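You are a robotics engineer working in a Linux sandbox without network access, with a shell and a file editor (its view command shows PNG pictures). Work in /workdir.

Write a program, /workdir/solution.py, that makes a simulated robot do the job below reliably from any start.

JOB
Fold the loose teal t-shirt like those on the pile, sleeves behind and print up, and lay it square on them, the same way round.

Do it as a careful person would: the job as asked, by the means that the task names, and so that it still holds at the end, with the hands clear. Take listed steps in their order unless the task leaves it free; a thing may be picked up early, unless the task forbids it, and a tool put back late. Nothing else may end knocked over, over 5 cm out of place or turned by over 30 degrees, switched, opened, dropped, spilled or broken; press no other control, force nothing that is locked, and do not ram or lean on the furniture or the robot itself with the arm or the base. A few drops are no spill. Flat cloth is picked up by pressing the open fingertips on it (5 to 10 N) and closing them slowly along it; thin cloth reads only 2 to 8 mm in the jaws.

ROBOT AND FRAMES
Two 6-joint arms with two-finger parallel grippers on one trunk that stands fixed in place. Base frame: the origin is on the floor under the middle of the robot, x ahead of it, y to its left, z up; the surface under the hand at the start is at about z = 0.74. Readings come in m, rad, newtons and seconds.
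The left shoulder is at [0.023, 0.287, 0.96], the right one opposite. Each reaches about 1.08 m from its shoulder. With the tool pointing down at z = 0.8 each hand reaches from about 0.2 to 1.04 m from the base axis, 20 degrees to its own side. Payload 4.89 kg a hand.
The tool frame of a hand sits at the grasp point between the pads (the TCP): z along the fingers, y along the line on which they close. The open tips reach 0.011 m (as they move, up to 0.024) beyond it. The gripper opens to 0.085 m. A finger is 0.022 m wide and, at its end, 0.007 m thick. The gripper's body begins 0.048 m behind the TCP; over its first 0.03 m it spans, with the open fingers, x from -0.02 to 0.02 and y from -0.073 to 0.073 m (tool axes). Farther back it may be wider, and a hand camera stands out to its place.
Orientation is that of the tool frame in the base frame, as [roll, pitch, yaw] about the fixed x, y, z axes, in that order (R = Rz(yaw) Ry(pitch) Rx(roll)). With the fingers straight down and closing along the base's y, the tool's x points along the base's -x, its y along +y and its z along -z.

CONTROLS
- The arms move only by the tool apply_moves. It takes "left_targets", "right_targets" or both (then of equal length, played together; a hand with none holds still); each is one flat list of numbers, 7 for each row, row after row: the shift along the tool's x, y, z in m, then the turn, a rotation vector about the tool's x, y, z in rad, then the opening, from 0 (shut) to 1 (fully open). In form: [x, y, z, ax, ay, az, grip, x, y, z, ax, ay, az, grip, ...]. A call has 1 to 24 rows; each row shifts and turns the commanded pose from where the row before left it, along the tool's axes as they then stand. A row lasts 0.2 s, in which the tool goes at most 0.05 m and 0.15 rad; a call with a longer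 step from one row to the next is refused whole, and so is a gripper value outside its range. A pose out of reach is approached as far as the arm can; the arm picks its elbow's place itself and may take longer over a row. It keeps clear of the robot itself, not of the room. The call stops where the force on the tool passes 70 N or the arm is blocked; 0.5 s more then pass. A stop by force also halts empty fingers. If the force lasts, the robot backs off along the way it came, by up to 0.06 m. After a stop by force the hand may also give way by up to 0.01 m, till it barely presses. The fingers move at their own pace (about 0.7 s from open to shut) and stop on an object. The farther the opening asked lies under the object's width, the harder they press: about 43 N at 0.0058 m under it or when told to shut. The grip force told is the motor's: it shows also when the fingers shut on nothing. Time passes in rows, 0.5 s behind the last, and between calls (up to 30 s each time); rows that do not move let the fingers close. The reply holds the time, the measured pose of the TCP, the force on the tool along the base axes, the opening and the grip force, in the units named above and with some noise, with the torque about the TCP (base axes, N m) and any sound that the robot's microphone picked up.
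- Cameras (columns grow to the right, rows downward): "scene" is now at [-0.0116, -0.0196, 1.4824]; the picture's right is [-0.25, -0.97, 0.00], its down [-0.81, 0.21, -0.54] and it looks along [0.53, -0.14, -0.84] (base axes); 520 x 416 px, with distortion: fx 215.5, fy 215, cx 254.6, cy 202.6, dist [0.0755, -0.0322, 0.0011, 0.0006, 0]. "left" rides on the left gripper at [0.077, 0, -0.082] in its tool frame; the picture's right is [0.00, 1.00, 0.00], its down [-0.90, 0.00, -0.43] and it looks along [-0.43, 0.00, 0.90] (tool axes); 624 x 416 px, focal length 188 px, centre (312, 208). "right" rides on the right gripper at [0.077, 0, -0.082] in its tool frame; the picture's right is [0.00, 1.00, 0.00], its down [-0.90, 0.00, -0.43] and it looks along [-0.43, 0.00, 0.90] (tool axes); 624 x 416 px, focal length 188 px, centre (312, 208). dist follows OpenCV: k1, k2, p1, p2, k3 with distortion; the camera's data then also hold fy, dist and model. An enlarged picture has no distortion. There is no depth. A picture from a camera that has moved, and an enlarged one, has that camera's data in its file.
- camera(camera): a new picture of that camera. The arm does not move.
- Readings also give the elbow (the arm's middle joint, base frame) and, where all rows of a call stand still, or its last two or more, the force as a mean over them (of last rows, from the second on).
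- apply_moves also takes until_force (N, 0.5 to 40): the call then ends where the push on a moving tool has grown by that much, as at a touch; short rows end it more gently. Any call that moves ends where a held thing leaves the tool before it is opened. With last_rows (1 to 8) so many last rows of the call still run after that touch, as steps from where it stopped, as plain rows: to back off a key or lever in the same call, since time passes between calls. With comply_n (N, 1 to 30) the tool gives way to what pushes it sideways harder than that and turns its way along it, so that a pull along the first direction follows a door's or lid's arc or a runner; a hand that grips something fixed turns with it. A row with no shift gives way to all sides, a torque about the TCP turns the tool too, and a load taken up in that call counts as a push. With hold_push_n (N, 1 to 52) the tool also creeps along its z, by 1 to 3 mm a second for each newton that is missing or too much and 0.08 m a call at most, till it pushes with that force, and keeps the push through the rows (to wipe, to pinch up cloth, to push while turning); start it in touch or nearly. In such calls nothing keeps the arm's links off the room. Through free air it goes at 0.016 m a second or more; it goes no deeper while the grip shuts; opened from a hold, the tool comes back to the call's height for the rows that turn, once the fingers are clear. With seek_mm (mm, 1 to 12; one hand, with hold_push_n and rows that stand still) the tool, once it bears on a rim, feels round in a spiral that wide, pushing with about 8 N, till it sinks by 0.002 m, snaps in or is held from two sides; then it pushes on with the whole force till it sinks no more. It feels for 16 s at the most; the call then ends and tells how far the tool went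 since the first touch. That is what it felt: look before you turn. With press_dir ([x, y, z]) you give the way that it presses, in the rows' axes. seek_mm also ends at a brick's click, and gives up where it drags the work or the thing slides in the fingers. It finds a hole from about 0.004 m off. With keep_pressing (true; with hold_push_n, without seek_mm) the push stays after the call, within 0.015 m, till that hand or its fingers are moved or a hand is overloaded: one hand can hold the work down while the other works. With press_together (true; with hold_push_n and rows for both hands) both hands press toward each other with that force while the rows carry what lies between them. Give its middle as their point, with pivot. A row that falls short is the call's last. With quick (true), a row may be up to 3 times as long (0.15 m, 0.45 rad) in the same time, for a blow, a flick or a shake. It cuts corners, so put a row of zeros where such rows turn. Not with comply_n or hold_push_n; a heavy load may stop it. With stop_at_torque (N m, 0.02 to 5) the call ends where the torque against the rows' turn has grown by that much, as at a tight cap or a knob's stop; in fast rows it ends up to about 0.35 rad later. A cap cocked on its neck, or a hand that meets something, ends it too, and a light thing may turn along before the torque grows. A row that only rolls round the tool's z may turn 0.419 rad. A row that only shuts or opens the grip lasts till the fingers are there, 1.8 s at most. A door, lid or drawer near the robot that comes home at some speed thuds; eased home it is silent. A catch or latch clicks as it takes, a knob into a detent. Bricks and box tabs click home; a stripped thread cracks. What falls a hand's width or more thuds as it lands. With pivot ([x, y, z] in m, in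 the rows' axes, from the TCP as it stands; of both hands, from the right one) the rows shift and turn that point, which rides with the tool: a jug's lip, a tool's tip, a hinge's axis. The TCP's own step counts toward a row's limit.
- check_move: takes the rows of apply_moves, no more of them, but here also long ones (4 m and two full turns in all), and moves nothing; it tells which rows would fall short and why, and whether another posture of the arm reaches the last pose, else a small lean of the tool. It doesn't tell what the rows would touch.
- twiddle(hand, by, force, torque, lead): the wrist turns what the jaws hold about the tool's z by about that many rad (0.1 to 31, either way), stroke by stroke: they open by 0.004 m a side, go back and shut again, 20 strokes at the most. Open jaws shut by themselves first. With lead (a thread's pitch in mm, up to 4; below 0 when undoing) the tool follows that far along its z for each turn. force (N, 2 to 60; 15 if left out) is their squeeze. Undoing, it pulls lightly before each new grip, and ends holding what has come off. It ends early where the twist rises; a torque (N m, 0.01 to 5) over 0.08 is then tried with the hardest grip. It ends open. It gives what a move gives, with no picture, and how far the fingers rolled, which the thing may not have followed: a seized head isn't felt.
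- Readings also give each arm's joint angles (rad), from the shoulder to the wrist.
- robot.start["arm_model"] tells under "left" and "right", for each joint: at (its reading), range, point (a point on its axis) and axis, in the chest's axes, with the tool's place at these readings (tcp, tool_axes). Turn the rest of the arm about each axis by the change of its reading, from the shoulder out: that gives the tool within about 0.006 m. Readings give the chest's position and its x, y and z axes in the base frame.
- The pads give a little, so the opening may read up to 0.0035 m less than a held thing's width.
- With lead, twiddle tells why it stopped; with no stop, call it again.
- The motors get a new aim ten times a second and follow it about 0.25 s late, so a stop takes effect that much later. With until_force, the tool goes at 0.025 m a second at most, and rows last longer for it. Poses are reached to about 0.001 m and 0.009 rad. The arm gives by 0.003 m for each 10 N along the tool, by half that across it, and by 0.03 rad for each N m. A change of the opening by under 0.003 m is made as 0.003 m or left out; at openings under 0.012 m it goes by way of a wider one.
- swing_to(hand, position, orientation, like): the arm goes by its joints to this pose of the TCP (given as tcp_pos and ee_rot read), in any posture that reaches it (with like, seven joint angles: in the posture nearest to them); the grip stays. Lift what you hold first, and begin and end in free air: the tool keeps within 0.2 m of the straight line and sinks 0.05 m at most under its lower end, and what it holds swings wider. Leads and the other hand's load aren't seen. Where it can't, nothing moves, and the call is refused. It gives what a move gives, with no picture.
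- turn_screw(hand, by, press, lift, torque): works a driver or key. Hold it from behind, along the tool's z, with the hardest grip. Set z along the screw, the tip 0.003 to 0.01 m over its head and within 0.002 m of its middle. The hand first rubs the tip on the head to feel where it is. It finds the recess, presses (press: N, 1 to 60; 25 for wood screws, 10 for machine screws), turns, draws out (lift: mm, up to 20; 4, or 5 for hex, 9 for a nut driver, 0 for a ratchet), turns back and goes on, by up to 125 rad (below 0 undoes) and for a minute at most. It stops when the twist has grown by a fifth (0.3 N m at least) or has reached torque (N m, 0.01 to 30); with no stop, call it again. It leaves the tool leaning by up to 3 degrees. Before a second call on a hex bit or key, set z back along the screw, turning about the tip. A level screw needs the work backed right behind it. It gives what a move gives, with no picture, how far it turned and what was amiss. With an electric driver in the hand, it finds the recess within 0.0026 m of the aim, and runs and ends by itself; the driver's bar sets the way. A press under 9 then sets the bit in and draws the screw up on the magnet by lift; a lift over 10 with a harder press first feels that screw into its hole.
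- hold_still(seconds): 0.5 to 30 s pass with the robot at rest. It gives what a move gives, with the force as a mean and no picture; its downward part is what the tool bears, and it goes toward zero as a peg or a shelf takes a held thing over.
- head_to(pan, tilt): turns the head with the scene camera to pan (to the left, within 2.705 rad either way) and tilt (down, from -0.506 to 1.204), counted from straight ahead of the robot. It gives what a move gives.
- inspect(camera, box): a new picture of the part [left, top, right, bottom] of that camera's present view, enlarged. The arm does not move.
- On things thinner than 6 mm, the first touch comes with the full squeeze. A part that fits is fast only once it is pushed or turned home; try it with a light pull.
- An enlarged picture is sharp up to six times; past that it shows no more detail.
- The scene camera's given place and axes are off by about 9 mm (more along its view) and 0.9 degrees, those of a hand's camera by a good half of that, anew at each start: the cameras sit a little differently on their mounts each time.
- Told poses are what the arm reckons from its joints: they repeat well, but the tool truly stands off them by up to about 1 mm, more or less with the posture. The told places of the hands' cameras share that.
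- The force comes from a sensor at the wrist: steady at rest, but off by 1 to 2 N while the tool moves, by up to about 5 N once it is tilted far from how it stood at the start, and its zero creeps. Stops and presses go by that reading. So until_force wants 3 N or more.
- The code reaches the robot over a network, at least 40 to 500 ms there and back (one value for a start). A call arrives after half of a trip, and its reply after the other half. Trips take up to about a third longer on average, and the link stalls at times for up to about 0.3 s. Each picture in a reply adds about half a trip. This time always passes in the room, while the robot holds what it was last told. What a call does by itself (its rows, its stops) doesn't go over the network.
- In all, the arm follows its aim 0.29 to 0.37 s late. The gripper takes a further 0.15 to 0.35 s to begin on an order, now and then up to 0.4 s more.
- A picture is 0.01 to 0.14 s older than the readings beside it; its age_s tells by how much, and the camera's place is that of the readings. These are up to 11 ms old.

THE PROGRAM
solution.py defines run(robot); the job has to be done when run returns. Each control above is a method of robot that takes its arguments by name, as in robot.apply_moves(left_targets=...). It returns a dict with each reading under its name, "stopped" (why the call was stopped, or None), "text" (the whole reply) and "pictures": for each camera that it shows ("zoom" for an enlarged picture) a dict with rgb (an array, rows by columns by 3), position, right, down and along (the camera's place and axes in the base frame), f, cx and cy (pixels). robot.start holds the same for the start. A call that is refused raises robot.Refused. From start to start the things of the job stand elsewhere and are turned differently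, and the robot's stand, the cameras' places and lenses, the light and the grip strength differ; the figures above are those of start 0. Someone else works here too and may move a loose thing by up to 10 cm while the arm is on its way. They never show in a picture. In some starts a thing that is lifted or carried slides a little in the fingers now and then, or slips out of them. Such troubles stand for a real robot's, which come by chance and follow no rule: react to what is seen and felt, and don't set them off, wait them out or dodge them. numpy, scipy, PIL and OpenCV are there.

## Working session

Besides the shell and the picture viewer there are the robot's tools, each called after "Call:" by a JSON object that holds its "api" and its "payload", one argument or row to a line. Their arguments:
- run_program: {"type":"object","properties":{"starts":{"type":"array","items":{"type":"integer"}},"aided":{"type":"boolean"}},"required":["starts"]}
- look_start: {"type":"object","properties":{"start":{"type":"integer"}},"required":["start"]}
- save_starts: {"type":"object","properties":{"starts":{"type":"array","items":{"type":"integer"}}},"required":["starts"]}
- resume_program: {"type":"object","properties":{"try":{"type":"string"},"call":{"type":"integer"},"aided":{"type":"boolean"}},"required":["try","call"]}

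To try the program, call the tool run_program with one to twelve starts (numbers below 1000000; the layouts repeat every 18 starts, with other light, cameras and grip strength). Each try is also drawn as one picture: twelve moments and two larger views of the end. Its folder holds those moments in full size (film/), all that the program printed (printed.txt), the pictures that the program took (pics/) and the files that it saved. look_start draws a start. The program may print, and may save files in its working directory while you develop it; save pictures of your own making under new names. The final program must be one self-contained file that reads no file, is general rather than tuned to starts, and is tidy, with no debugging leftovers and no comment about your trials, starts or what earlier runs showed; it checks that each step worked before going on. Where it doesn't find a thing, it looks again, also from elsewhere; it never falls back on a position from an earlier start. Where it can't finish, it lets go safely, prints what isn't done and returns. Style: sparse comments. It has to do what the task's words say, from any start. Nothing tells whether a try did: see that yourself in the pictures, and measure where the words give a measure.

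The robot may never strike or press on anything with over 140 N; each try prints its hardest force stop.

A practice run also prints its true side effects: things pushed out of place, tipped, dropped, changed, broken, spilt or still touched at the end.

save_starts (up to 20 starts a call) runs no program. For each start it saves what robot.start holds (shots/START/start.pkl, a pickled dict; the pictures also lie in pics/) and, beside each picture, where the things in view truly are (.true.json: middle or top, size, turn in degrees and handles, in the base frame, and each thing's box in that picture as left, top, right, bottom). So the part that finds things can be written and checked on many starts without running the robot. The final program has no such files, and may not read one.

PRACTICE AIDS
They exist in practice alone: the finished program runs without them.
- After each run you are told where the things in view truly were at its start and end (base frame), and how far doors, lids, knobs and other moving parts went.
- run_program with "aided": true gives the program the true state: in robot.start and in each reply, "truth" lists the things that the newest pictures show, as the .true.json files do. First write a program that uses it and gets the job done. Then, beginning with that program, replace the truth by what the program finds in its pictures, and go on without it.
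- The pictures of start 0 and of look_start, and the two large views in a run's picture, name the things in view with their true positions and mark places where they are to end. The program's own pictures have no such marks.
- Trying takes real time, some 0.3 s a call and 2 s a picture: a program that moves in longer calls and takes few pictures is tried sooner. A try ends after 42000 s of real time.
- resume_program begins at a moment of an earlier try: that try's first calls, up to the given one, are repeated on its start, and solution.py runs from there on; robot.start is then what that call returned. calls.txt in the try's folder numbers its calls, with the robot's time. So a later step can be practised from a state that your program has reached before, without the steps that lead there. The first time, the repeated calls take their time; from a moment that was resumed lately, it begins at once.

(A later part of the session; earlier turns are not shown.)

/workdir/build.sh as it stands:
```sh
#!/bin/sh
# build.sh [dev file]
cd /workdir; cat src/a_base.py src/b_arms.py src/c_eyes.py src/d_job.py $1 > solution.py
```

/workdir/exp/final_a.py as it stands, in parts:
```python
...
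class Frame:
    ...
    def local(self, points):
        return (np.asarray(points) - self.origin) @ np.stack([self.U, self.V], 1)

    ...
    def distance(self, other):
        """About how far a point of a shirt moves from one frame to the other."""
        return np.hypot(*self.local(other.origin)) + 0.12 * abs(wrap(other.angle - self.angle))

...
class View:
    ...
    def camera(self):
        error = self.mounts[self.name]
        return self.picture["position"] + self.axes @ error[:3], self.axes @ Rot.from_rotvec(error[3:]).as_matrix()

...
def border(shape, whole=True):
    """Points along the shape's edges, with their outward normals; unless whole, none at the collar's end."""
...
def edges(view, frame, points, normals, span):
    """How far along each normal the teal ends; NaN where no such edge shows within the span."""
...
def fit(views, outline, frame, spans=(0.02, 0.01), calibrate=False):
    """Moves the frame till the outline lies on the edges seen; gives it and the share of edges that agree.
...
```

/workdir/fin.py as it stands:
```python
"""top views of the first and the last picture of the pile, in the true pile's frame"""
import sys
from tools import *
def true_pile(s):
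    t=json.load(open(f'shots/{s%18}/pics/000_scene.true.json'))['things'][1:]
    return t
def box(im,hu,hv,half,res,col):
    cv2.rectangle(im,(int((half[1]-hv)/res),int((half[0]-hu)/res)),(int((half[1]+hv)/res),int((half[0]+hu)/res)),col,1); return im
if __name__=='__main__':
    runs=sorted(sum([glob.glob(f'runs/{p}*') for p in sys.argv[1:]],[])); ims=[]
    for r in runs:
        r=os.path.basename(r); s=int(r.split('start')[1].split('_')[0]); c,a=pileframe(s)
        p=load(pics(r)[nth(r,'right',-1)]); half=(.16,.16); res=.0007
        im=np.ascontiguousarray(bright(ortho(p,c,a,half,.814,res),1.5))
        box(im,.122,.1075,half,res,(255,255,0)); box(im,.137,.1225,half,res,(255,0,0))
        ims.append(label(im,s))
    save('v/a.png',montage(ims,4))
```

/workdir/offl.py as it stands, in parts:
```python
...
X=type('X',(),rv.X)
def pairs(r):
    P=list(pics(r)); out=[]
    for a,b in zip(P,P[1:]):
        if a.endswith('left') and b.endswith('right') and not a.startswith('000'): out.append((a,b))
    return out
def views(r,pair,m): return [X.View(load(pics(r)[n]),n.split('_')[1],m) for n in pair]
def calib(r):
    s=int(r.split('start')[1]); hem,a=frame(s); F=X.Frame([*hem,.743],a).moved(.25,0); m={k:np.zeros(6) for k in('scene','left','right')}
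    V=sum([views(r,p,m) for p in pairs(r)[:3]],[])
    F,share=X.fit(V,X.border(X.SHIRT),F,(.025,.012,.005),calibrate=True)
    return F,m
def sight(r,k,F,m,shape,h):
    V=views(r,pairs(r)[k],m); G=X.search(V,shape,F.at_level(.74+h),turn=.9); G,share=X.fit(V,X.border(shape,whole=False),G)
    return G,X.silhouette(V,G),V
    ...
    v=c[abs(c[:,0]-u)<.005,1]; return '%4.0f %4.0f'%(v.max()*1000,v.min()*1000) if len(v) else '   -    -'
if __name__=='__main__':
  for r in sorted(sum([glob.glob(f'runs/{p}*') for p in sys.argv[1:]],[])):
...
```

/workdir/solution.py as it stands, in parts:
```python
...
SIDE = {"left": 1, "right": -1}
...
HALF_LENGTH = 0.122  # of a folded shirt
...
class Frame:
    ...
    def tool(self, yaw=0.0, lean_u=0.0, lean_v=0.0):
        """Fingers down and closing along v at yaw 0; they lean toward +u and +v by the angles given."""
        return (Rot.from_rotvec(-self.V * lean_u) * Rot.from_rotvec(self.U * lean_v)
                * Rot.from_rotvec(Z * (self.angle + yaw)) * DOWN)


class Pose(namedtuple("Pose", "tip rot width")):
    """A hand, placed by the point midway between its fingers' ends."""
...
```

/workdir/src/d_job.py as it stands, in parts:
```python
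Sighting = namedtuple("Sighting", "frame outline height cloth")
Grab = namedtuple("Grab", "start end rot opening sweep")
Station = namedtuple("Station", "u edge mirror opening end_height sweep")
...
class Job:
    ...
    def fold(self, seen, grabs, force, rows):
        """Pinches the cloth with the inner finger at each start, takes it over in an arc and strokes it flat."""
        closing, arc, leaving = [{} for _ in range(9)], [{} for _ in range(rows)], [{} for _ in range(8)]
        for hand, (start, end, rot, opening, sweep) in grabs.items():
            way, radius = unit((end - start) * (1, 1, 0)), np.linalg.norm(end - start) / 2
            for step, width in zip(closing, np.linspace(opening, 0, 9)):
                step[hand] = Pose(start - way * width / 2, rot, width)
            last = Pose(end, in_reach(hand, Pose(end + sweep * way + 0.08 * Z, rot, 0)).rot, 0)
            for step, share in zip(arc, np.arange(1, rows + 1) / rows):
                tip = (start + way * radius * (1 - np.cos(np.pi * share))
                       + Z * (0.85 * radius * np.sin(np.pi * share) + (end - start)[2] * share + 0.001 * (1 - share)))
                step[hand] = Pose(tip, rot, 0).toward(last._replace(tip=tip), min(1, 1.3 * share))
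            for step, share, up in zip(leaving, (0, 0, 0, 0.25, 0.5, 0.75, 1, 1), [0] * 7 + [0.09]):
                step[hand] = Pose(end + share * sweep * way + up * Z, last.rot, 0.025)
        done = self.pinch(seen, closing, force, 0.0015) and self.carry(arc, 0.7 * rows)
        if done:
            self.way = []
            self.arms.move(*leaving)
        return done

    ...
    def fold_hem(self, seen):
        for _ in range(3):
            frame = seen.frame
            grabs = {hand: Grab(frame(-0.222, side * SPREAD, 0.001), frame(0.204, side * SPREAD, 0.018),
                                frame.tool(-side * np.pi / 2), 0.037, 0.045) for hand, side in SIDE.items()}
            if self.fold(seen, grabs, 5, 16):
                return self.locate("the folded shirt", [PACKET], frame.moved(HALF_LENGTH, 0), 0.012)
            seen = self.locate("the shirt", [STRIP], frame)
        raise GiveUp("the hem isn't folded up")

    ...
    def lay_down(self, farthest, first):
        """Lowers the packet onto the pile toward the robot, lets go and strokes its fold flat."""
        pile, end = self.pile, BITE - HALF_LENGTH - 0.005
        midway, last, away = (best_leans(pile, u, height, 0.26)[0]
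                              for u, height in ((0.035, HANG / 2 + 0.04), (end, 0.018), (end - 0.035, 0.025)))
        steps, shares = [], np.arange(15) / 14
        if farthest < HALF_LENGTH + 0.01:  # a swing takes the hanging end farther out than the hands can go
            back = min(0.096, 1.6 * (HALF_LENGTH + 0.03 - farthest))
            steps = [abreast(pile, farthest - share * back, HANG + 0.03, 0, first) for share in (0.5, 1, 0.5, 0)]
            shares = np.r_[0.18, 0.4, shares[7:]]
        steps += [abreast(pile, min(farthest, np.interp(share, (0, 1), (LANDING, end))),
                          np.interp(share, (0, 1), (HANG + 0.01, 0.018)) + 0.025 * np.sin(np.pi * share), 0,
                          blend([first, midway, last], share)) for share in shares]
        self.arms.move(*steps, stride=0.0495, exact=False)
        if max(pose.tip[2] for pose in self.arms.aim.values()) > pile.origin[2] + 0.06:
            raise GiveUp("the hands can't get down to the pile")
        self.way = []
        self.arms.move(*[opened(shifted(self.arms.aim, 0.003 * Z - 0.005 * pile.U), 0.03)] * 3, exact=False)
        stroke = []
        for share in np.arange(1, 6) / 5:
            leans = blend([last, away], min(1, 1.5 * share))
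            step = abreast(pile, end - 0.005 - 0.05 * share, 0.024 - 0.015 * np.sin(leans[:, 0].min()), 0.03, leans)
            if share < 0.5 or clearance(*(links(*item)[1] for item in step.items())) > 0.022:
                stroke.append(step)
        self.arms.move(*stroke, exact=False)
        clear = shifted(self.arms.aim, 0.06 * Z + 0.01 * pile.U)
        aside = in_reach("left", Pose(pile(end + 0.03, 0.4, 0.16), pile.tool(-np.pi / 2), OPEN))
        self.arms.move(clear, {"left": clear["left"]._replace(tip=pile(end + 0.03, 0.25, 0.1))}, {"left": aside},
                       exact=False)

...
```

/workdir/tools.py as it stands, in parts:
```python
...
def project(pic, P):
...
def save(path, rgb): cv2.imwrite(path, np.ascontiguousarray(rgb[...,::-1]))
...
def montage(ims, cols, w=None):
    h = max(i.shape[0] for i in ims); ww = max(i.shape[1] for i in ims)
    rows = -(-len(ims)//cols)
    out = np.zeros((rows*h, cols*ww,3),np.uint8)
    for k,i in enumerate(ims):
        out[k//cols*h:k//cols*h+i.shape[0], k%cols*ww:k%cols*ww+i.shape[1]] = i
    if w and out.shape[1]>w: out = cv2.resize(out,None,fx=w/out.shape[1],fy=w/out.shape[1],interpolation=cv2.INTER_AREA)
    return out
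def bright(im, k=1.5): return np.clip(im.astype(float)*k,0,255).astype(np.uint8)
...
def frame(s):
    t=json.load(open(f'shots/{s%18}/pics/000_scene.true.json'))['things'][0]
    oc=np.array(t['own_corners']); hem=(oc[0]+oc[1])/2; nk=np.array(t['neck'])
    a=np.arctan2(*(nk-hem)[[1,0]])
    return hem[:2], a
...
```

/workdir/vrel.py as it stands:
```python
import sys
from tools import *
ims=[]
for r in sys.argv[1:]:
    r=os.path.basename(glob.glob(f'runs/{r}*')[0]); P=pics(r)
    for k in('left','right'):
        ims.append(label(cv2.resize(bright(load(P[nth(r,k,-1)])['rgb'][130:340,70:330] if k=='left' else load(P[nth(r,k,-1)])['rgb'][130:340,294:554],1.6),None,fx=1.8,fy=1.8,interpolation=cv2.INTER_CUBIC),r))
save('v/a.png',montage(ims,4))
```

Call:
{"api": "resume_program", "payload": {
  "try": "018_start146",
  "call": 49,
  "aided": true
}}

```text
start 146: the program ran to its end; ended at 108 s after 5 calls; force stops 0; side effects: none; picture: runs/026_start146/film.png
truly, at the start (base frame, m): teal recital t-shirt middle [0.591, 0.088, 0.742], its own corners (two of the hem, then the upper outer ends) [[0.351, -0.119, 0.742], [0.314, 0.244, 0.743], [0.69, 0.374, 0.743], [0.745, -0.172, 0.743]], the middle of its top edge [0.814, 0.11, 0.742], 100% lying open; folded recital t-shirt middle [0.487, -0.368, 0.792], turned -115.0 degrees; folded recital t-shirt middle [0.486, -0.374, 0.771], turned -114.0 degrees; folded recital t-shirt middle [0.494, -0.369, 0.75], turned -116.0 degrees
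truly, at the end (base frame, m): teal recital t-shirt middle [0.695, 0.097, 0.752], its own corners (two of the hem, then the upper outer ends) [[0.819, 0.097, 0.742], [0.823, 0.181, 0.742], [0.713, 0.036, 0.751], [0.709, 0.155, 0.749]], the middle of its top edge [0.808, 0.109, 0.742], 27% lying open
held own [[240.0, -22.0, 0.016], [236.0, 45.0, 0.01]] top 0.04 [[9.0, 88.0], [16.0, -104.0], [227.0, -93.0], [222.0, 96.0]]
up own [[242.0, -11.0, 0.002], [253.0, 72.0, 0.002]] top 0.037 [[14.0, 89.0], [16.0, -102.0], [247.0, -84.0], [249.0, 108.0]]
```

Call:
{"api": "resume_program", "payload": {
  "try": "018_start151",
  "call": 49,
  "aided": true
}}

```text
start 151: the program ran to its end; ended at 85 s after 5 calls; force stops 0; side effects: none; picture: runs/027_start151/film.png
truly, at the start (base frame, m): teal recital t-shirt middle [0.627, -0.046, 0.742], its own corners (two of the hem, then the upper outer ends) [[0.353, -0.206, 0.742], [0.383, 0.158, 0.743], [0.776, 0.217, 0.743], [0.73, -0.33, 0.743]], the middle of its top edge [0.85, -0.064, 0.742], 100% lying open; folded recital t-shirt middle [0.493, -0.503, 0.792], turned -67.0 degrees; folded recital t-shirt middle [0.499, -0.509, 0.771], turned -66.0 degrees; folded recital t-shirt middle [0.502, -0.5, 0.75], turned -69.0 degrees
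truly, at the end (base frame, m): teal recital t-shirt middle [0.728, -0.054, 0.752], its own corners (two of the hem, then the upper outer ends) [[0.857, -0.079, 0.742], [0.853, -0.02, 0.746], [0.736, -0.102, 0.755], [0.75, 0.008, 0.752]], the middle of its top edge [0.841, -0.065, 0.742], 25% lying open
held own [[235.0, -26.0, 0.032], [235.0, 52.0, 0.007]] top 0.041 [[10.0, -94.0], [230.0, -89.0], [227.0, 93.0], [12.0, 90.0]]
up own [[246.0, -15.0, 0.002], [237.0, 43.0, 0.006]] top 0.038 [[10.0, -94.0], [240.0, -83.0], [228.0, 89.0], [9.0, 87.0]]
```

```bash
cd /workdir && ./build.sh && python3 vrel.py 023 026 024 027
```

```text
(no output)
```

View /workdir/v/a.png

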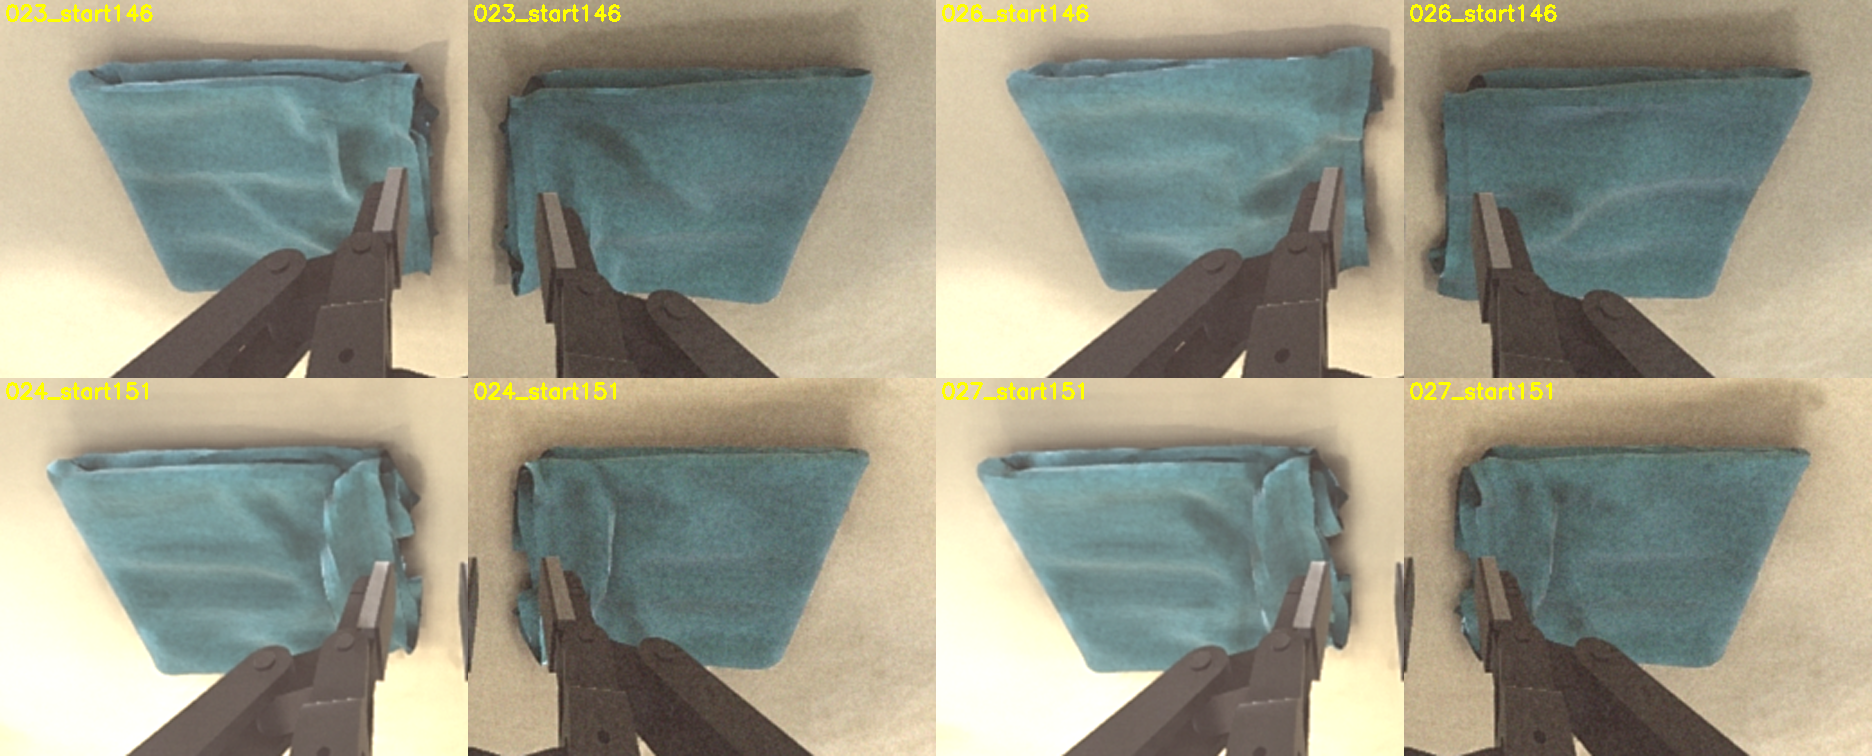

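```bash
cd /workdir && python3 - <<'EOF'
def sub(path, a, b):
    s=open(path).read()
    assert s.count(a)==1, (path, a, s.count(a))
    open(path,'w').write(s.replace(a,b))
D='src/d_job.py'
sub(D,'Grab = namedtuple("Grab", "start end rot opening sweep")','Grab = namedtuple("Grab", "start end rot opening sweep rise", defaults=[0.0])')
sub(D,"for hand, (start, end, rot, opening, sweep) in grabs.items():","for hand, (start, end, rot, opening, sweep, rise) in grabs.items():")
sub(D,"step[hand] = Pose(end + share * sweep * way + up * Z, last.rot, 0.025)","step[hand] = Pose(end + share * (sweep * way + rise * Z) + up * Z, last.rot, 0.025)")
sub(D,"""                                frame.tool(-side * np.pi / 2), 0.037, 0.045) for hand, side in SIDE.items()}
""","""                                frame.tool(-side * np.pi / 2), opening=0.037, sweep=0.045, rise=0.022)
                     for hand, side in SIDE.items()}
""")
sub(D,"BITE - HALF_LENGTH - 0.005","BITE - HALF_LENGTH - 0.002")
EOF
./build.sh && awk 'length>120' solution.py; (OMP_NUM_THREADS=1 python3 mock2.py 162 153 > /tmp/m1.txt 2>&1 & OMP_NUM_THREADS=1 python3 mock2.py 141 156 > /tmp/m2.txt 2>&1; wait; cat /tmp/m1.txt /tmp/m2.txt); cp solution.py exp/final_b.py; md5sum solution.py; python3 -c "print([n%18 for n in (1010,2019,3006,4010,50014,907)])"
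```

```text
162 time 131.3 calls 86 gap (np.float64(0.02), 'w2', 'upper') 13
153 time 133.1 calls 86 gap (np.float64(0.036), 'upper', 'w2') 13
141 time 130.5 calls 86 gap (np.float64(0.022), 'w2', 'upper') 13
156 time 130.7 calls 86 gap (np.float64(0.036), 'w2', 'upper') 13
fb656594421d9801883f5618ed3acab3  solution.py
[2, 3, 0, 14, 10, 7]
```

Call:
{"api": "run_program", "payload": {
  "starts": [152,153,154,155,156,157,907,1010,2019,3006,4010,50014]
}}

```text
start 152: the program ran to its end; ended at 160 s after 86 calls; force stops 0; side effects: none; picture: runs/028_start152/film.png
truly, at the start (base frame, m): teal recital t-shirt middle [0.584, 0.118, 0.742], its own corners (two of the hem, then the upper outer ends) [[0.389, -0.133, 0.742], [0.282, 0.215, 0.743], [0.624, 0.417, 0.743], [0.786, -0.107, 0.743]], the middle of its top edge [0.798, 0.184, 0.742], 100% lying open; folded recital t-shirt middle [0.488, -0.333, 0.792], turned -92.0 degrees; folded recital t-shirt middle [0.49, -0.341, 0.771], turned -91.0 degrees; folded recital t-shirt middle [0.496, -0.337, 0.75], turned -94.0 degrees
truly, at the end (base frame, m): teal recital t-shirt middle [0.485, -0.328, 0.815], its own corners (two of the hem, then the upper outer ends) [[0.611, -0.278, 0.81], [0.605, -0.396, 0.807], [0.527, -0.279, 0.821], [0.526, -0.384, 0.812]], the middle of its top edge [0.604, -0.338, 0.805], 27% lying open; folded recital t-shirt middle [0.488, -0.333, 0.792], turned -92.0 degrees; folded recital t-shirt middle [0.49, -0.341, 0.771], turned -91.0 degrees; folded recital t-shirt middle [0.496, -0.337, 0.75], turned -94.0 degrees

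start 153: the program ran to its end; ended at 146 s after 88 calls; force stops 0; side effects: none; picture: runs/028_start153/film.png
truly, at the start (base frame, m): teal recital t-shirt middle [0.577, 0.083, 0.742], its own corners (two of the hem, then the upper outer ends) [[0.305, -0.08, 0.742], [0.331, 0.284, 0.743], [0.723, 0.348, 0.743], [0.684, -0.199, 0.743]], the middle of its top edge [0.8, 0.067, 0.742], 100% lying open; folded recital t-shirt middle [0.486, -0.416, 0.792], turned -108.0 degrees; folded recital t-shirt middle [0.486, -0.427, 0.771], turned -107.0 degrees; folded recital t-shirt middle [0.493, -0.421, 0.75], turned -110.0 degrees
truly, at the end (base frame, m): teal recital t-shirt middle [0.478, -0.419, 0.815], its own corners (two of the hem, then the upper outer ends) [[0.607, -0.423, 0.81], [0.572, -0.486, 0.812], [0.527, -0.375, 0.818], [0.489, -0.484, 0.818]], the middle of its top edge [0.594, -0.461, 0.808], 27% lying open; folded recital t-shirt middle [0.486, -0.416, 0.792], turned -108.0 degrees; folded recital t-shirt middle [0.486, -0.427, 0.771], turned -107.0 degrees; folded recital t-shirt middle [0.493, -0.421, 0.75], turned -110.0 degrees

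start 154: the program ran to its end; ended at 150 s after 87 calls; force stops 0; side effects: none; picture: runs/028_start154/film.png
truly, at the start (base frame, m): teal recital t-shirt middle [0.521, 0.0, 0.742], its own corners (two of the hem, then the upper outer ends) [[0.244, -0.154, 0.742], [0.282, 0.209, 0.743], [0.676, 0.26, 0.743], [0.618, -0.286, 0.743]], the middle of its top edge [0.744, -0.023, 0.742], 100% lying open; folded recital t-shirt middle [0.414, -0.474, 0.792], turned -86.0 degrees; folded recital t-shirt middle [0.42, -0.476, 0.771], turned -85.0 degrees; folded recital t-shirt middle [0.425, -0.472, 0.75], turned -88.0 degrees
truly, at the end (base frame, m): teal recital t-shirt middle [0.402, -0.474, 0.814], its own corners (two of the hem, then the upper outer ends) [[0.507, -0.408, 0.816], [0.515, -0.511, 0.811], [0.443, -0.42, 0.818], [0.446, -0.526, 0.812]], the middle of its top edge [0.53, -0.465, 0.803], 27% lying open; folded recital t-shirt middle [0.414, -0.474, 0.792], turned -86.0 degrees; folded recital t-shirt middle [0.42, -0.476, 0.771], turned -85.0 degrees; folded recital t-shirt middle [0.425, -0.472, 0.75], turned -88.0 degrees

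start 155: the program ran to its end; ended at 169 s after 87 calls; force stops 0; side effects: none; picture: runs/028_start155/film.png
truly, at the start (base frame, m): teal recital t-shirt middle [0.548, 0.122, 0.742], its own corners (two of the hem, then the upper outer ends) [[0.366, -0.138, 0.742], [0.242, 0.205, 0.743], [0.574, 0.423, 0.743], [0.761, -0.093, 0.743]], the middle of its top edge [0.759, 0.198, 0.742], 100% lying open; folded recital t-shirt middle [0.423, -0.293, 0.792], turned -73.0 degrees; folded recital t-shirt middle [0.43, -0.295, 0.771], turned -72.0 degrees; folded recital t-shirt middle [0.433, -0.285, 0.75], turned -75.0 degrees
truly, at the end (base frame, m): teal recital t-shirt middle [0.411, -0.292, 0.815], its own corners (two of the hem, then the upper outer ends) [[0.51, -0.207, 0.807], [0.53, -0.296, 0.82], [0.422, -0.231, 0.815], [0.466, -0.334, 0.813]], the middle of its top edge [0.53, -0.251, 0.809], 27% lying open; folded recital t-shirt middle [0.424, -0.292, 0.792], turned -73.0 degrees; folded recital t-shirt middle [0.431, -0.294, 0.771], turned -72.0 degrees; folded recital t-shirt middle [0.433, -0.285, 0.75], turned -75.0 degrees

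start 156: the program ran to its end; ended at 156 s after 86 calls; force stops 0; side effects: none; picture: runs/028_start156/film.png
truly, at the start (base frame, m): teal recital t-shirt middle [0.583, -0.043, 0.742], its own corners (two of the hem, then the upper outer ends) [[0.332, -0.236, 0.742], [0.316, 0.128, 0.743], [0.698, 0.237, 0.743], [0.722, -0.311, 0.743]], the middle of its top edge [0.807, -0.033, 0.742], 100% lying open; folded recital t-shirt middle [0.51, -0.444, 0.792], turned -69.0 degrees; folded recital t-shirt middle [0.516, -0.449, 0.771], turned -68.0 degrees; folded recital t-shirt middle [0.52, -0.439, 0.75], turned -71.0 degrees
truly, at the end (base frame, m): teal recital t-shirt middle [0.507, -0.443, 0.814], its own corners (two of the hem, then the upper outer ends) [[0.6, -0.369, 0.81], [0.644, -0.457, 0.813], [0.526, -0.38, 0.815], [0.566, -0.471, 0.815]], the middle of its top edge [0.625, -0.402, 0.805], 27% lying open; folded recital t-shirt middle [0.512, -0.443, 0.792], turned -70.0 degrees; folded recital t-shirt middle [0.518, -0.448, 0.771], turned -69.0 degrees; folded recital t-shirt middle [0.519, -0.439, 0.75], turned -71.0 degrees

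start 157: the program ran to its end; ended at 159 s after 86 calls; force stops 0; side effects: none; picture: runs/028_start157/film.png
truly, at the start (base frame, m): teal recital t-shirt middle [0.601, -0.009, 0.742], its own corners (two of the hem, then the upper outer ends) [[0.363, -0.219, 0.742], [0.323, 0.143, 0.742], [0.696, 0.278, 0.743], [0.758, -0.268, 0.743]], the middle of its top edge [0.824, 0.016, 0.742], 100% lying open; folded recital t-shirt middle [0.471, -0.506, 0.792], turned -91.0 degrees; folded recital t-shirt middle [0.474, -0.513, 0.771], turned -90.0 degrees; folded recital t-shirt middle [0.479, -0.509, 0.75], turned -93.0 degrees
truly, at the end (base frame, m): teal recital t-shirt middle [0.467, -0.507, 0.814], its own corners (two of the hem, then the upper outer ends) [[0.589, -0.458, 0.807], [0.576, -0.556, 0.807], [0.514, -0.459, 0.826], [0.508, -0.535, 0.809]], the middle of its top edge [0.59, -0.513, 0.802], 28% lying open; folded recital t-shirt middle [0.471, -0.506, 0.792], turned -91.0 degrees; folded recital t-shirt middle [0.474, -0.513, 0.771], turned -90.0 degrees; folded recital t-shirt middle [0.479, -0.509, 0.75], turned -93.0 degrees

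start 907: the program ran to its end; ended at 206 s after 121 calls; force stops 0; side effects: none; picture: runs/028_start907/film.png
truly, at the start (base frame, m): teal recital t-shirt middle [0.627, -0.046, 0.742], its own corners (two of the hem, then the upper outer ends) [[0.353, -0.206, 0.742], [0.383, 0.158, 0.743], [0.776, 0.217, 0.743], [0.731, -0.33, 0.743]], the middle of its top edge [0.85, -0.064, 0.742], 100% lying open; folded recital t-shirt middle [0.493, -0.503, 0.792], turned -67.0 degrees; folded recital t-shirt middle [0.499, -0.509, 0.771], turned -66.0 degrees; folded recital t-shirt middle [0.502, -0.5, 0.75], turned -69.0 degrees
truly, at the end (base frame, m): teal recital t-shirt middle [0.486, -0.505, 0.815], its own corners (two of the hem, then the upper outer ends) [[0.567, -0.433, 0.818], [0.616, -0.515, 0.807], [0.508, -0.436, 0.823], [0.541, -0.542, 0.815]], the middle of its top edge [0.598, -0.454, 0.803], 27% lying open; folded recital t-shirt middle [0.493, -0.503, 0.792], turned -67.0 degrees; folded recital t-shirt middle [0.499, -0.509, 0.771], turned -66.0 degrees; folded recital t-shirt middle [0.502, -0.5, 0.75], turned -69.0 degrees

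start 1010: the program ran to its end; ended at 152 s after 87 calls; force stops 0; side effects: none; picture: runs/028_start1010/film.png
truly, at the start (base frame, m): teal recital t-shirt middle [0.591, 0.088, 0.742], its own corners (two of the hem, then the upper outer ends) [[0.351, -0.119, 0.742], [0.314, 0.244, 0.743], [0.69, 0.374, 0.743], [0.744, -0.173, 0.743]], the middle of its top edge [0.814, 0.11, 0.742], 100% lying open; folded recital t-shirt middle [0.487, -0.368, 0.792], turned -115.0 degrees; folded recital t-shirt middle [0.486, -0.375, 0.771], turned -114.0 degrees; folded recital t-shirt middle [0.494, -0.369, 0.75], turned -116.0 degrees
truly, at the end (base frame, m): teal recital t-shirt middle [0.479, -0.364, 0.814], its own corners (two of the hem, then the upper outer ends) [[0.612, -0.376, 0.812], [0.575, -0.464, 0.813], [0.529, -0.32, 0.815], [0.493, -0.423, 0.813]], the middle of its top edge [0.587, -0.41, 0.81], 27% lying open; folded recital t-shirt middle [0.487, -0.368, 0.792], turned -115.0 degrees; folded recital t-shirt middle [0.486, -0.375, 0.771], turned -114.0 degrees; folded recital t-shirt middle [0.494, -0.369, 0.75], turned -116.0 degrees

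start 2019: the program ran to its end; ended at 144 s after 86 calls; force stops 0; side effects: none; picture: runs/028_start2019/film.png
truly, at the start (base frame, m): teal recital t-shirt middle [0.518, -0.026, 0.742], its own corners (two of the hem, then the upper outer ends) [[0.266, -0.219, 0.742], [0.251, 0.146, 0.743], [0.634, 0.253, 0.743], [0.655, -0.296, 0.743]], the middle of its top edge [0.742, -0.018, 0.742], 100% lying open; folded recital t-shirt middle [0.389, -0.459, 0.792], turned -91.0 degrees; folded recital t-shirt middle [0.392, -0.465, 0.771], turned -90.0 degrees; folded recital t-shirt middle [0.397, -0.461, 0.75], turned -92.0 degrees
truly, at the end (base frame, m): teal recital t-shirt middle [0.381, -0.455, 0.815], its own corners (two of the hem, then the upper outer ends) [[0.494, -0.428, 0.814], [0.497, -0.504, 0.814], [0.412, -0.402, 0.815], [0.415, -0.493, 0.811]], the middle of its top edge [0.506, -0.449, 0.808], 27% lying open; folded recital t-shirt middle [0.389, -0.459, 0.792], turned -91.0 degrees; folded recital t-shirt middle [0.392, -0.465, 0.771], turned -90.0 degrees; folded recital t-shirt middle [0.397, -0.461, 0.75], turned -92.0 degrees

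start 3006: the program ran to its end; ended at 94 s after 65 calls; force stops 0; side effects: none; picture: runs/028_start3006/film.png
truly, at the start (base frame, m): teal recital t-shirt middle [0.651, -0.127, 0.742], its own corners (two of the hem, then the upper outer ends) [[0.408, -0.332, 0.742], [0.376, 0.032, 0.743], [0.753, 0.157, 0.743], [0.801, -0.39, 0.743]], the middle of its top edge [0.874, -0.108, 0.742], 100% lying open; folded recital t-shirt middle [0.595, -0.554, 0.792], turned -96.0 degrees; folded recital t-shirt middle [0.596, -0.565, 0.771], turned -95.0 degrees; folded recital t-shirt middle [0.602, -0.562, 0.75], turned -98.0 degrees
truly, at the end (base frame, m): teal recital t-shirt middle [0.648, -0.127, 0.746], its own corners (two of the hem, then the upper outer ends) [[0.397, -0.164, 0.757], [0.396, -0.141, 0.757], [0.776, -0.177, 0.753], [0.759, -0.054, 0.761]], the middle of its top edge [0.869, -0.106, 0.742], 51% lying open
Not done: the hem isn't folded up.

start 4010: the program ran to its end; ended at 183 s after 89 calls; force stops 0; side effects: none; picture: runs/028_start4010/film.png
truly, at the start (base frame, m): teal recital t-shirt middle [0.508, 0.022, 0.742], its own corners (two of the hem, then the upper outer ends) [[0.244, -0.154, 0.742], [0.253, 0.21, 0.743], [0.642, 0.293, 0.743], [0.628, -0.256, 0.743]], the middle of its top edge [0.732, 0.016, 0.742], 100% lying open; folded recital t-shirt middle [0.467, -0.484, 0.792], turned -118.0 degrees; folded recital t-shirt middle [0.465, -0.487, 0.771], turned -117.0 degrees; folded recital t-shirt middle [0.473, -0.485, 0.75], turned -120.0 degrees
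truly, at the end (base frame, m): teal recital t-shirt middle [0.467, -0.484, 0.814], its own corners (two of the hem, then the upper outer ends) [[0.588, -0.508, 0.812], [0.543, -0.587, 0.81], [0.534, -0.47, 0.816], [0.479, -0.541, 0.818]], the middle of its top edge [0.574, -0.543, 0.807], 28% lying open; folded recital t-shirt middle [0.467, -0.484, 0.792], turned -118.0 degrees; folded recital t-shirt middle [0.465, -0.487, 0.771], turned -117.0 degrees; folded recital t-shirt middle [0.473, -0.485, 0.75], turned -120.0 degrees

start 50014: the program ran to its end; ended at 170 s after 87 calls; force stops 0; side effects: none; picture: runs/028_start50014/film.png
truly, at the start (base frame, m): teal recital t-shirt middle [0.521, 0.0, 0.742], its own corners (two of the hem, then the upper outer ends) [[0.244, -0.154, 0.742], [0.282, 0.209, 0.743], [0.676, 0.26, 0.743], [0.618, -0.286, 0.743]], the middle of its top edge [0.744, -0.023, 0.742], 100% lying open; folded recital t-shirt middle [0.414, -0.474, 0.792], turned -86.0 degrees; folded recital t-shirt middle [0.42, -0.476, 0.771], turned -85.0 degrees; folded recital t-shirt middle [0.425, -0.472, 0.75], turned -88.0 degrees
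truly, at the end (base frame, m): teal recital t-shirt middle [0.403, -0.473, 0.814], its own corners (two of the hem, then the upper outer ends) [[0.513, -0.429, 0.812], [0.525, -0.499, 0.807], [0.437, -0.419, 0.815], [0.444, -0.515, 0.812]], the middle of its top edge [0.524, -0.461, 0.808], 27% lying open; folded recital t-shirt middle [0.414, -0.474, 0.792], turned -86.0 degrees; folded recital t-shirt middle [0.421, -0.476, 0.771], turned -85.0 degrees; folded recital t-shirt middle [0.425, -0.472, 0.75], turned -88.0 degrees
```

```bash
cd /workdir; md5sum solution.py; for s in 3006 907; do echo $s; awk '{printf "%s:%s:%s ", $1,$2,substr($4,1,1)} {for(i=5;i<=NF;i++) printf "%s ", $i}' runs/028_start$s/calls.txt; echo; done; ls runs/028_start3006/pics/*.png | xargs -n1 basename | tr '\n' ' '; python3 fin.py 028
```

```text
fb656594421d9801883f5618ed3acab3  solution.py
3006
1:0.1:c 2:0.5:c 3:2.2:a 4:4.3:a 5:7.9:a 6:8.9:a 7:10.8:a 8:10.9:c 9:11.1:c 10:14.1:a 11:14.2:c 12:14.4:c 13:17.4:a 14:20.4:a 15:20.5:c 16:20.7:c 17:22.1:a 18:22.1:c 19:22.3:c 20:25.7:a 21:28.3:a 22:28.4:c 23:28.5:c 24:30.8:a 25:33.4:a 26:36.5:a 27:39.6:a 28:41.5:a 29:44.5:a 30:44.6:c 31:44.8:c 32:48.5:a 33:51.0:a 34:51.1:c 35:51.3:c 36:52.9:a 37:55.5:a 38:58.6:a 39:61.8:a 40:63.8:a 41:66.9:a 42:67.0:c 43:67.2:c 44:70.7:a 45:70.8:c 46:71.0:c 47:73.0:a 48:74.9:a 49:75.0:c 50:75.2:c 51:78.3:a 52:78.4:c 53:78.5:c 54:81.3:a 55:83.2:a 56:83.3:c 57:83.5:c 58:86.5:a 59:86.6:c 60:86.8:c 61:88.8:a 62:91.7:a 63:91.8:c 64:91.9:c 65:94.3:a 
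907
1:0.1:c 2:0.4:c 3:2.4:a 4:4.2:a 5:7.7:a 6:8.6:a 7:10.5:a 8:10.6:c 9:10.8:c 10:13.8:a 11:13.9:c 12:14.0:c 13:17.0:a 14:19.9:a 15:20.0:c 16:20.1:c 17:21.5:a 18:21.6:c 19:21.8:c 20:25.1:a 21:27.6:a 22:27.6:c 23:27.8:c 24:29.4:a 25:31.9:a 26:35.0:a 27:38.1:a 28:40.7:a 29:43.6:a 30:43.7:c 31:43.9:c 32:47.9:a 33:50.4:a 34:50.5:c 35:50.6:c 36:52.2:a 37:54.8:a 38:57.9:a 39:60.8:a 40:63.4:a 41:66.2:a 42:66.3:c 43:66.5:c 44:69.8:a 45:69.9:c 46:70.1:c 47:71.7:a 48:74.2:a 49:78.2:a 50:81.3:a 51:83.7:a 52:83.8:c 53:83.9:c 54:87.0:a 55:87.1:c 56:87.3:c 57:89.3:a 58:90.6:a 59:96.1:a 60:97.3:a 61:101.3:a 62:104.2:a 63:104.3:c 64:104.4:c 65:106.8:a 66:106.9:c 67:109.3:a 68:114.2:a 69:115.1:a 70:116.8:a 71:116.9:c 72:119.9:a 73:121.6:a 74:121.7:c 75:121.9:c 76:123.4:a 77:125.9:a 78:128.5:a 79:130.0:a 80:130.1:c 81:130.2:c 82:132.7:a 83:132.8:c 84:135.2:a 85:140.3:a 86:141.2:a 87:142.9:a 88:143.0:c 89:146.8:a 90:149.3:a 91:149.4:c 92:149.6:c 93:151.1:a 94:153.6:a 95:156.9:a 96:159.5:a 97:159.6:c 98:159.7:c 99:162.2:a 100:162.3:c 101:165.4:a 102:170.6:a 103:171.5:a 104:173.2:a 105:173.3:c 106:177.2:a 107:178.9:a 108:179.0:c 109:179.1:c 110:180.7:a 111:183.2:a 112:187.1:a 113:192.3:a 114:192.3:c 115:192.5:c 116:197.4:a 117:199.3:a 118:201.0:a 119:204.1:a 120:206.0:a 121:206.1:c 
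000_left.png 000_right.png 000_scene.png 001_scene.png 002_scene.png 009_left.png 010_right.png 013_left.png 014_right.png 018_left.png 019_right.png 021_left.png 022_right.png 026_left.png 027_right.png 037_left.png 038_right.png 042_left.png 043_right.png 053_left.png 054_right.png 056_left.png 057_right.png 061_left.png 062_right.png 065_left.png 066_right.png 069_left.png 071_right.png 073_left.png 074_right.png 078_left.png 079_right.png 
```

View /workdir/v/a.png

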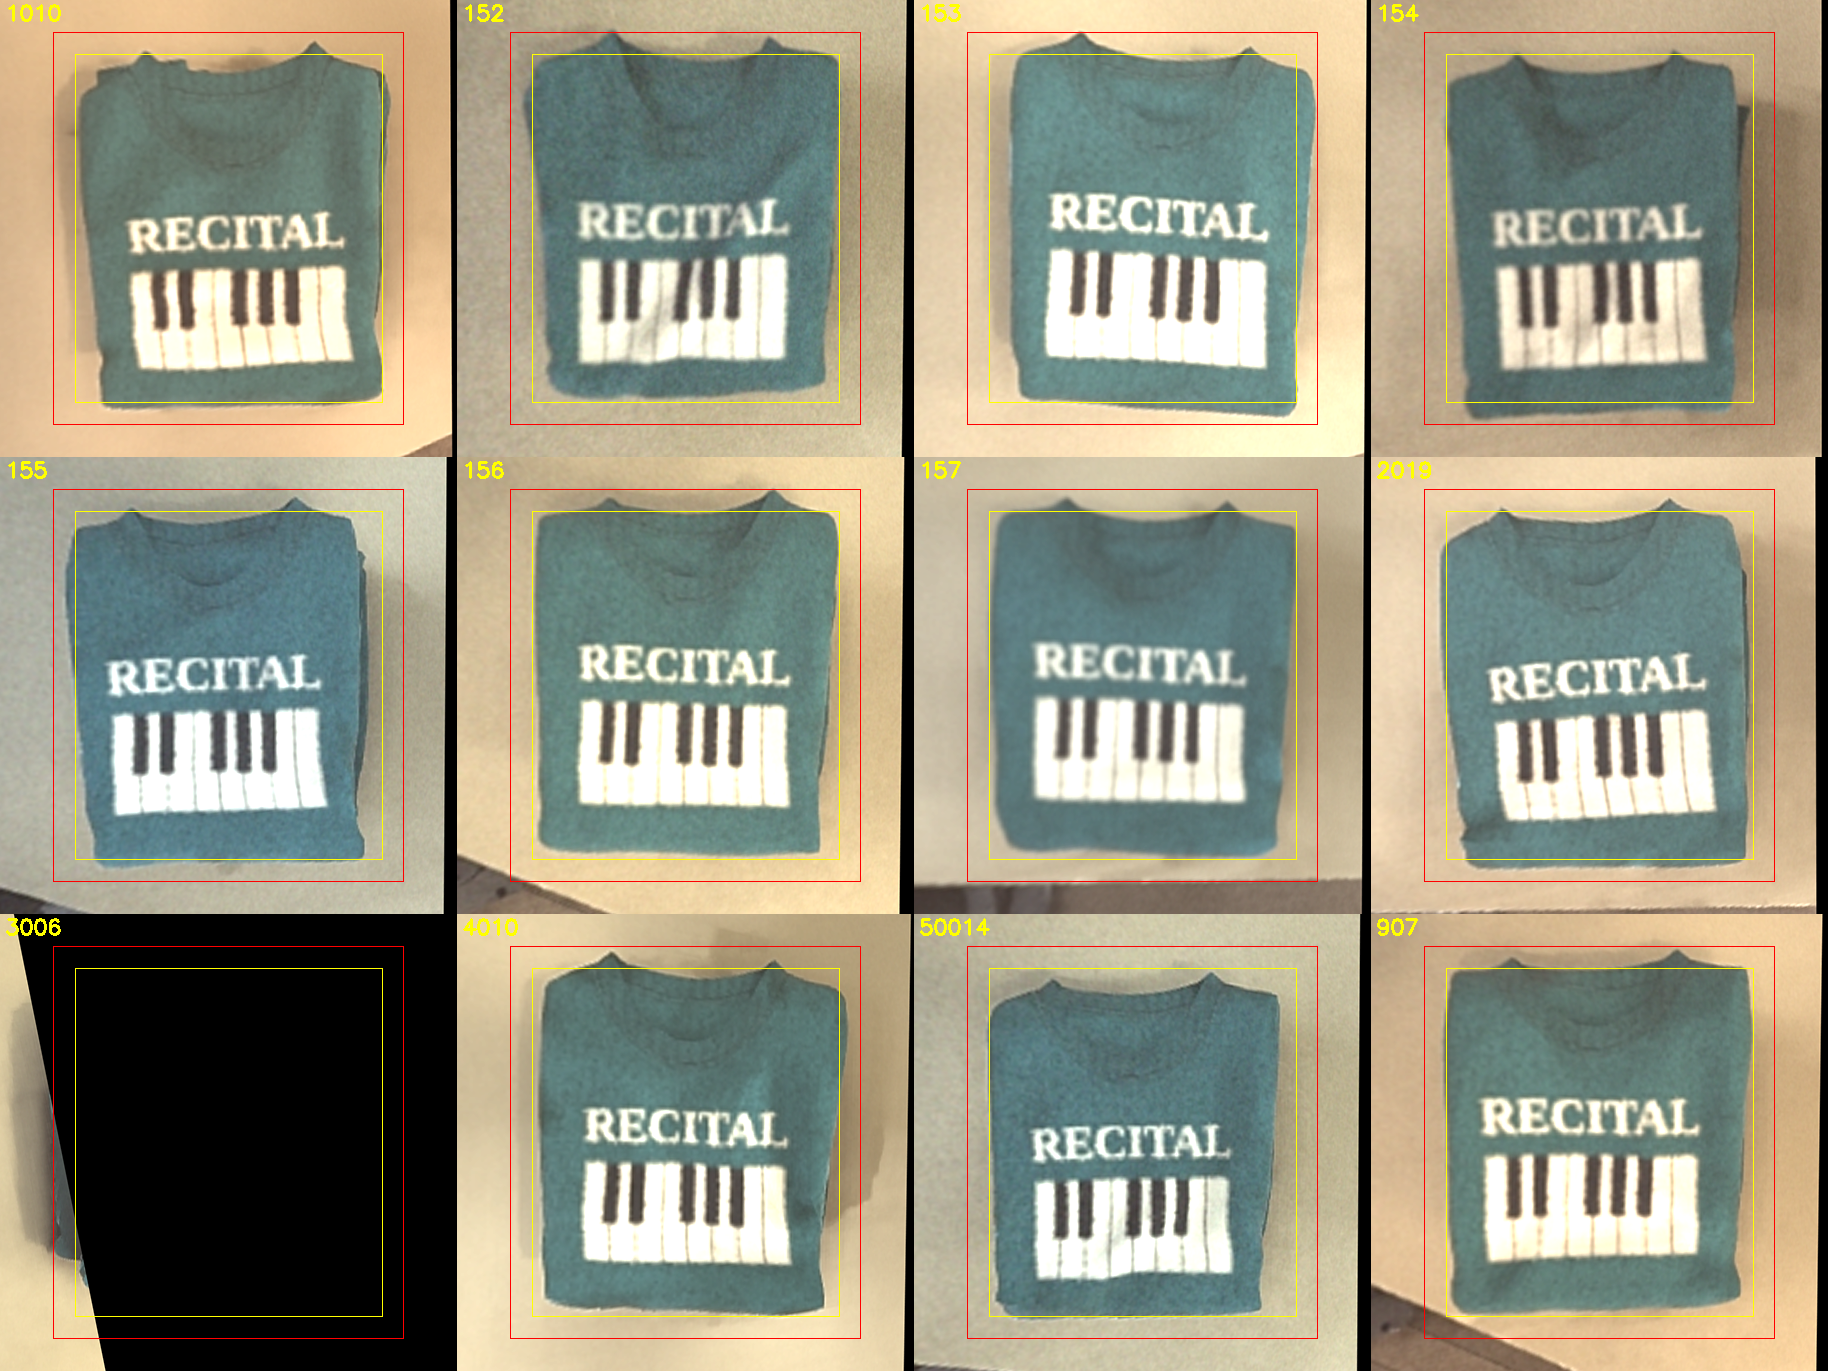

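View /workdir/runs/028_start3006/film.png

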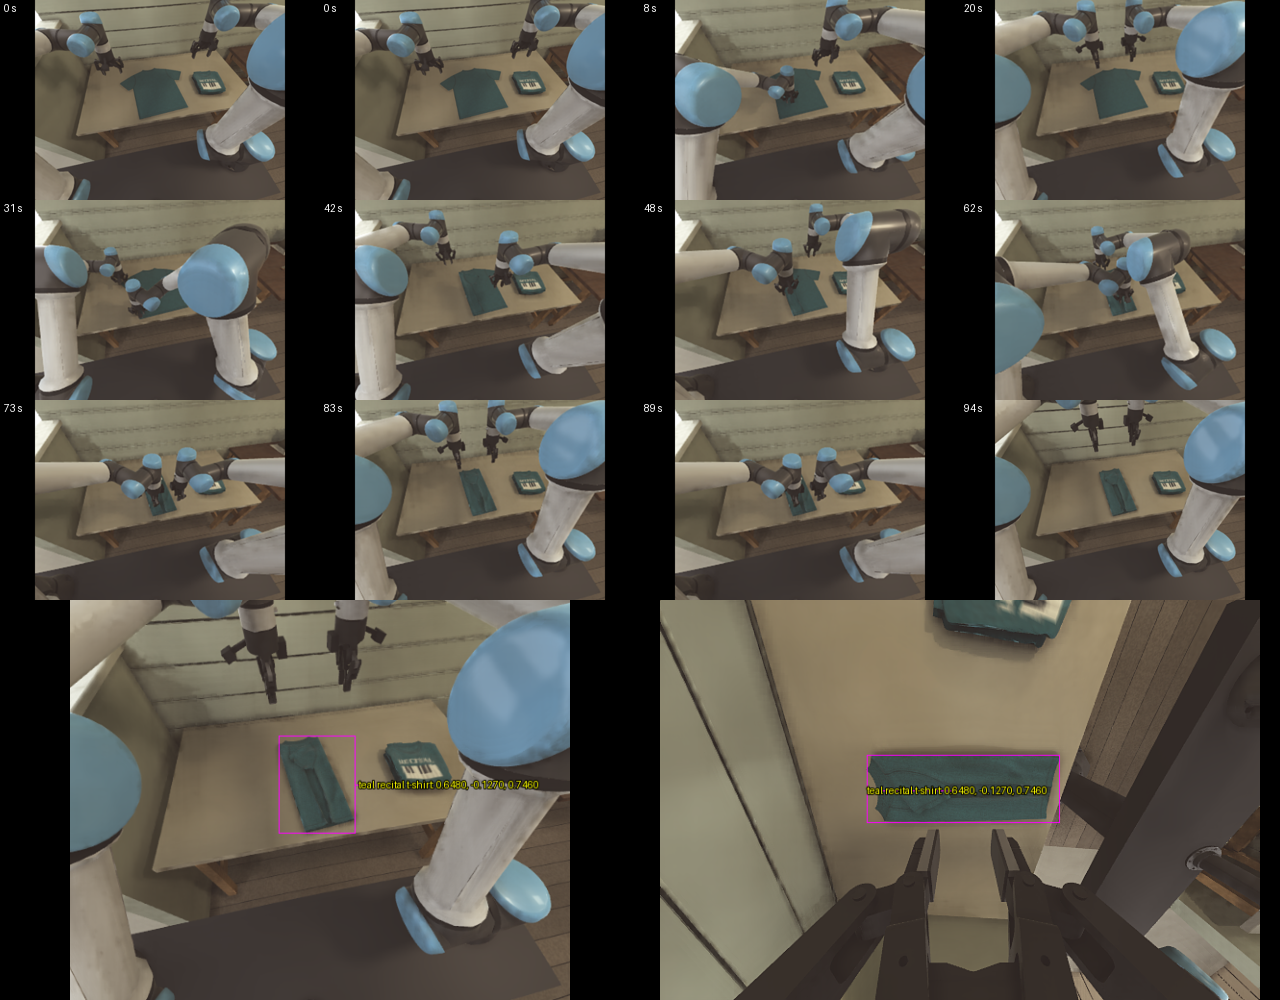

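```bash
cd /workdir && cat > um.py <<'EOF'
from offl import *
def draw(v,F,outline,off):
    im=np.ascontiguousarray(bright(v.picture['rgb'],1.6)); place,axes=v.camera(); p=dict(v.picture,position=place,right=axes[:,0],down=axes[:,1],along=axes[:,2])
    P,N=outline
    for q,col in((P,(255,255,0)),(P+off[:,None]*N,(255,0,0))):
        for x in project(p,F(q[:,0],q[:,1])):
            if np.isfinite(x).all(): cv2.circle(im,(int(x[0]),int(x[1])),1,col,-1)
    return im
if __name__=='__main__':
    r=sys.argv[1]; F,m=calib(r); print({k:v.round(4) for k,v in m.items()}); ims=[]
    for k in map(int,sys.argv[2:]):
        G,c,_=sight(r,k,F,m,X.STRIP,.003); out=X.border(X.STRIP,whole=False)
        V=views(r,pairs(r)[k+1],m); H,share=X.fit(V,out,G,spans=(.014,))
        print(k,'share',share,'dist',H.distance(G),G.local(H.origin),H.angle-G.angle)
        for v in V:
            off=X.edges(v,G,*out,.014); ims.append(draw(v,G,out,off)); print(np.isfinite(off).sum())
    save('v/a.png',montage(ims,2))
EOF
python3 um.py 028_start3006 7 9
```

```text
{'scene': array([0., 0., 0., 0., 0., 0.]), 'left': array([ 0.0043, -0.0023,  0.0021,  0.0105, -0.0026, -0.0095]), 'right': array([-0.0076, -0.0024,  0.0069,  0.0104,  0.0107,  0.0027])}
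7 share 0.05714285714285714 dist 0.0063602647638172265 [ 5.80419262e-03 -2.68477252e-05] -0.0046334170596393776
2
2
9 share 0.14705882352941177 dist 0.005719408791319098 [0.00485831 0.00089742] -0.00649087719285335
2
8
```

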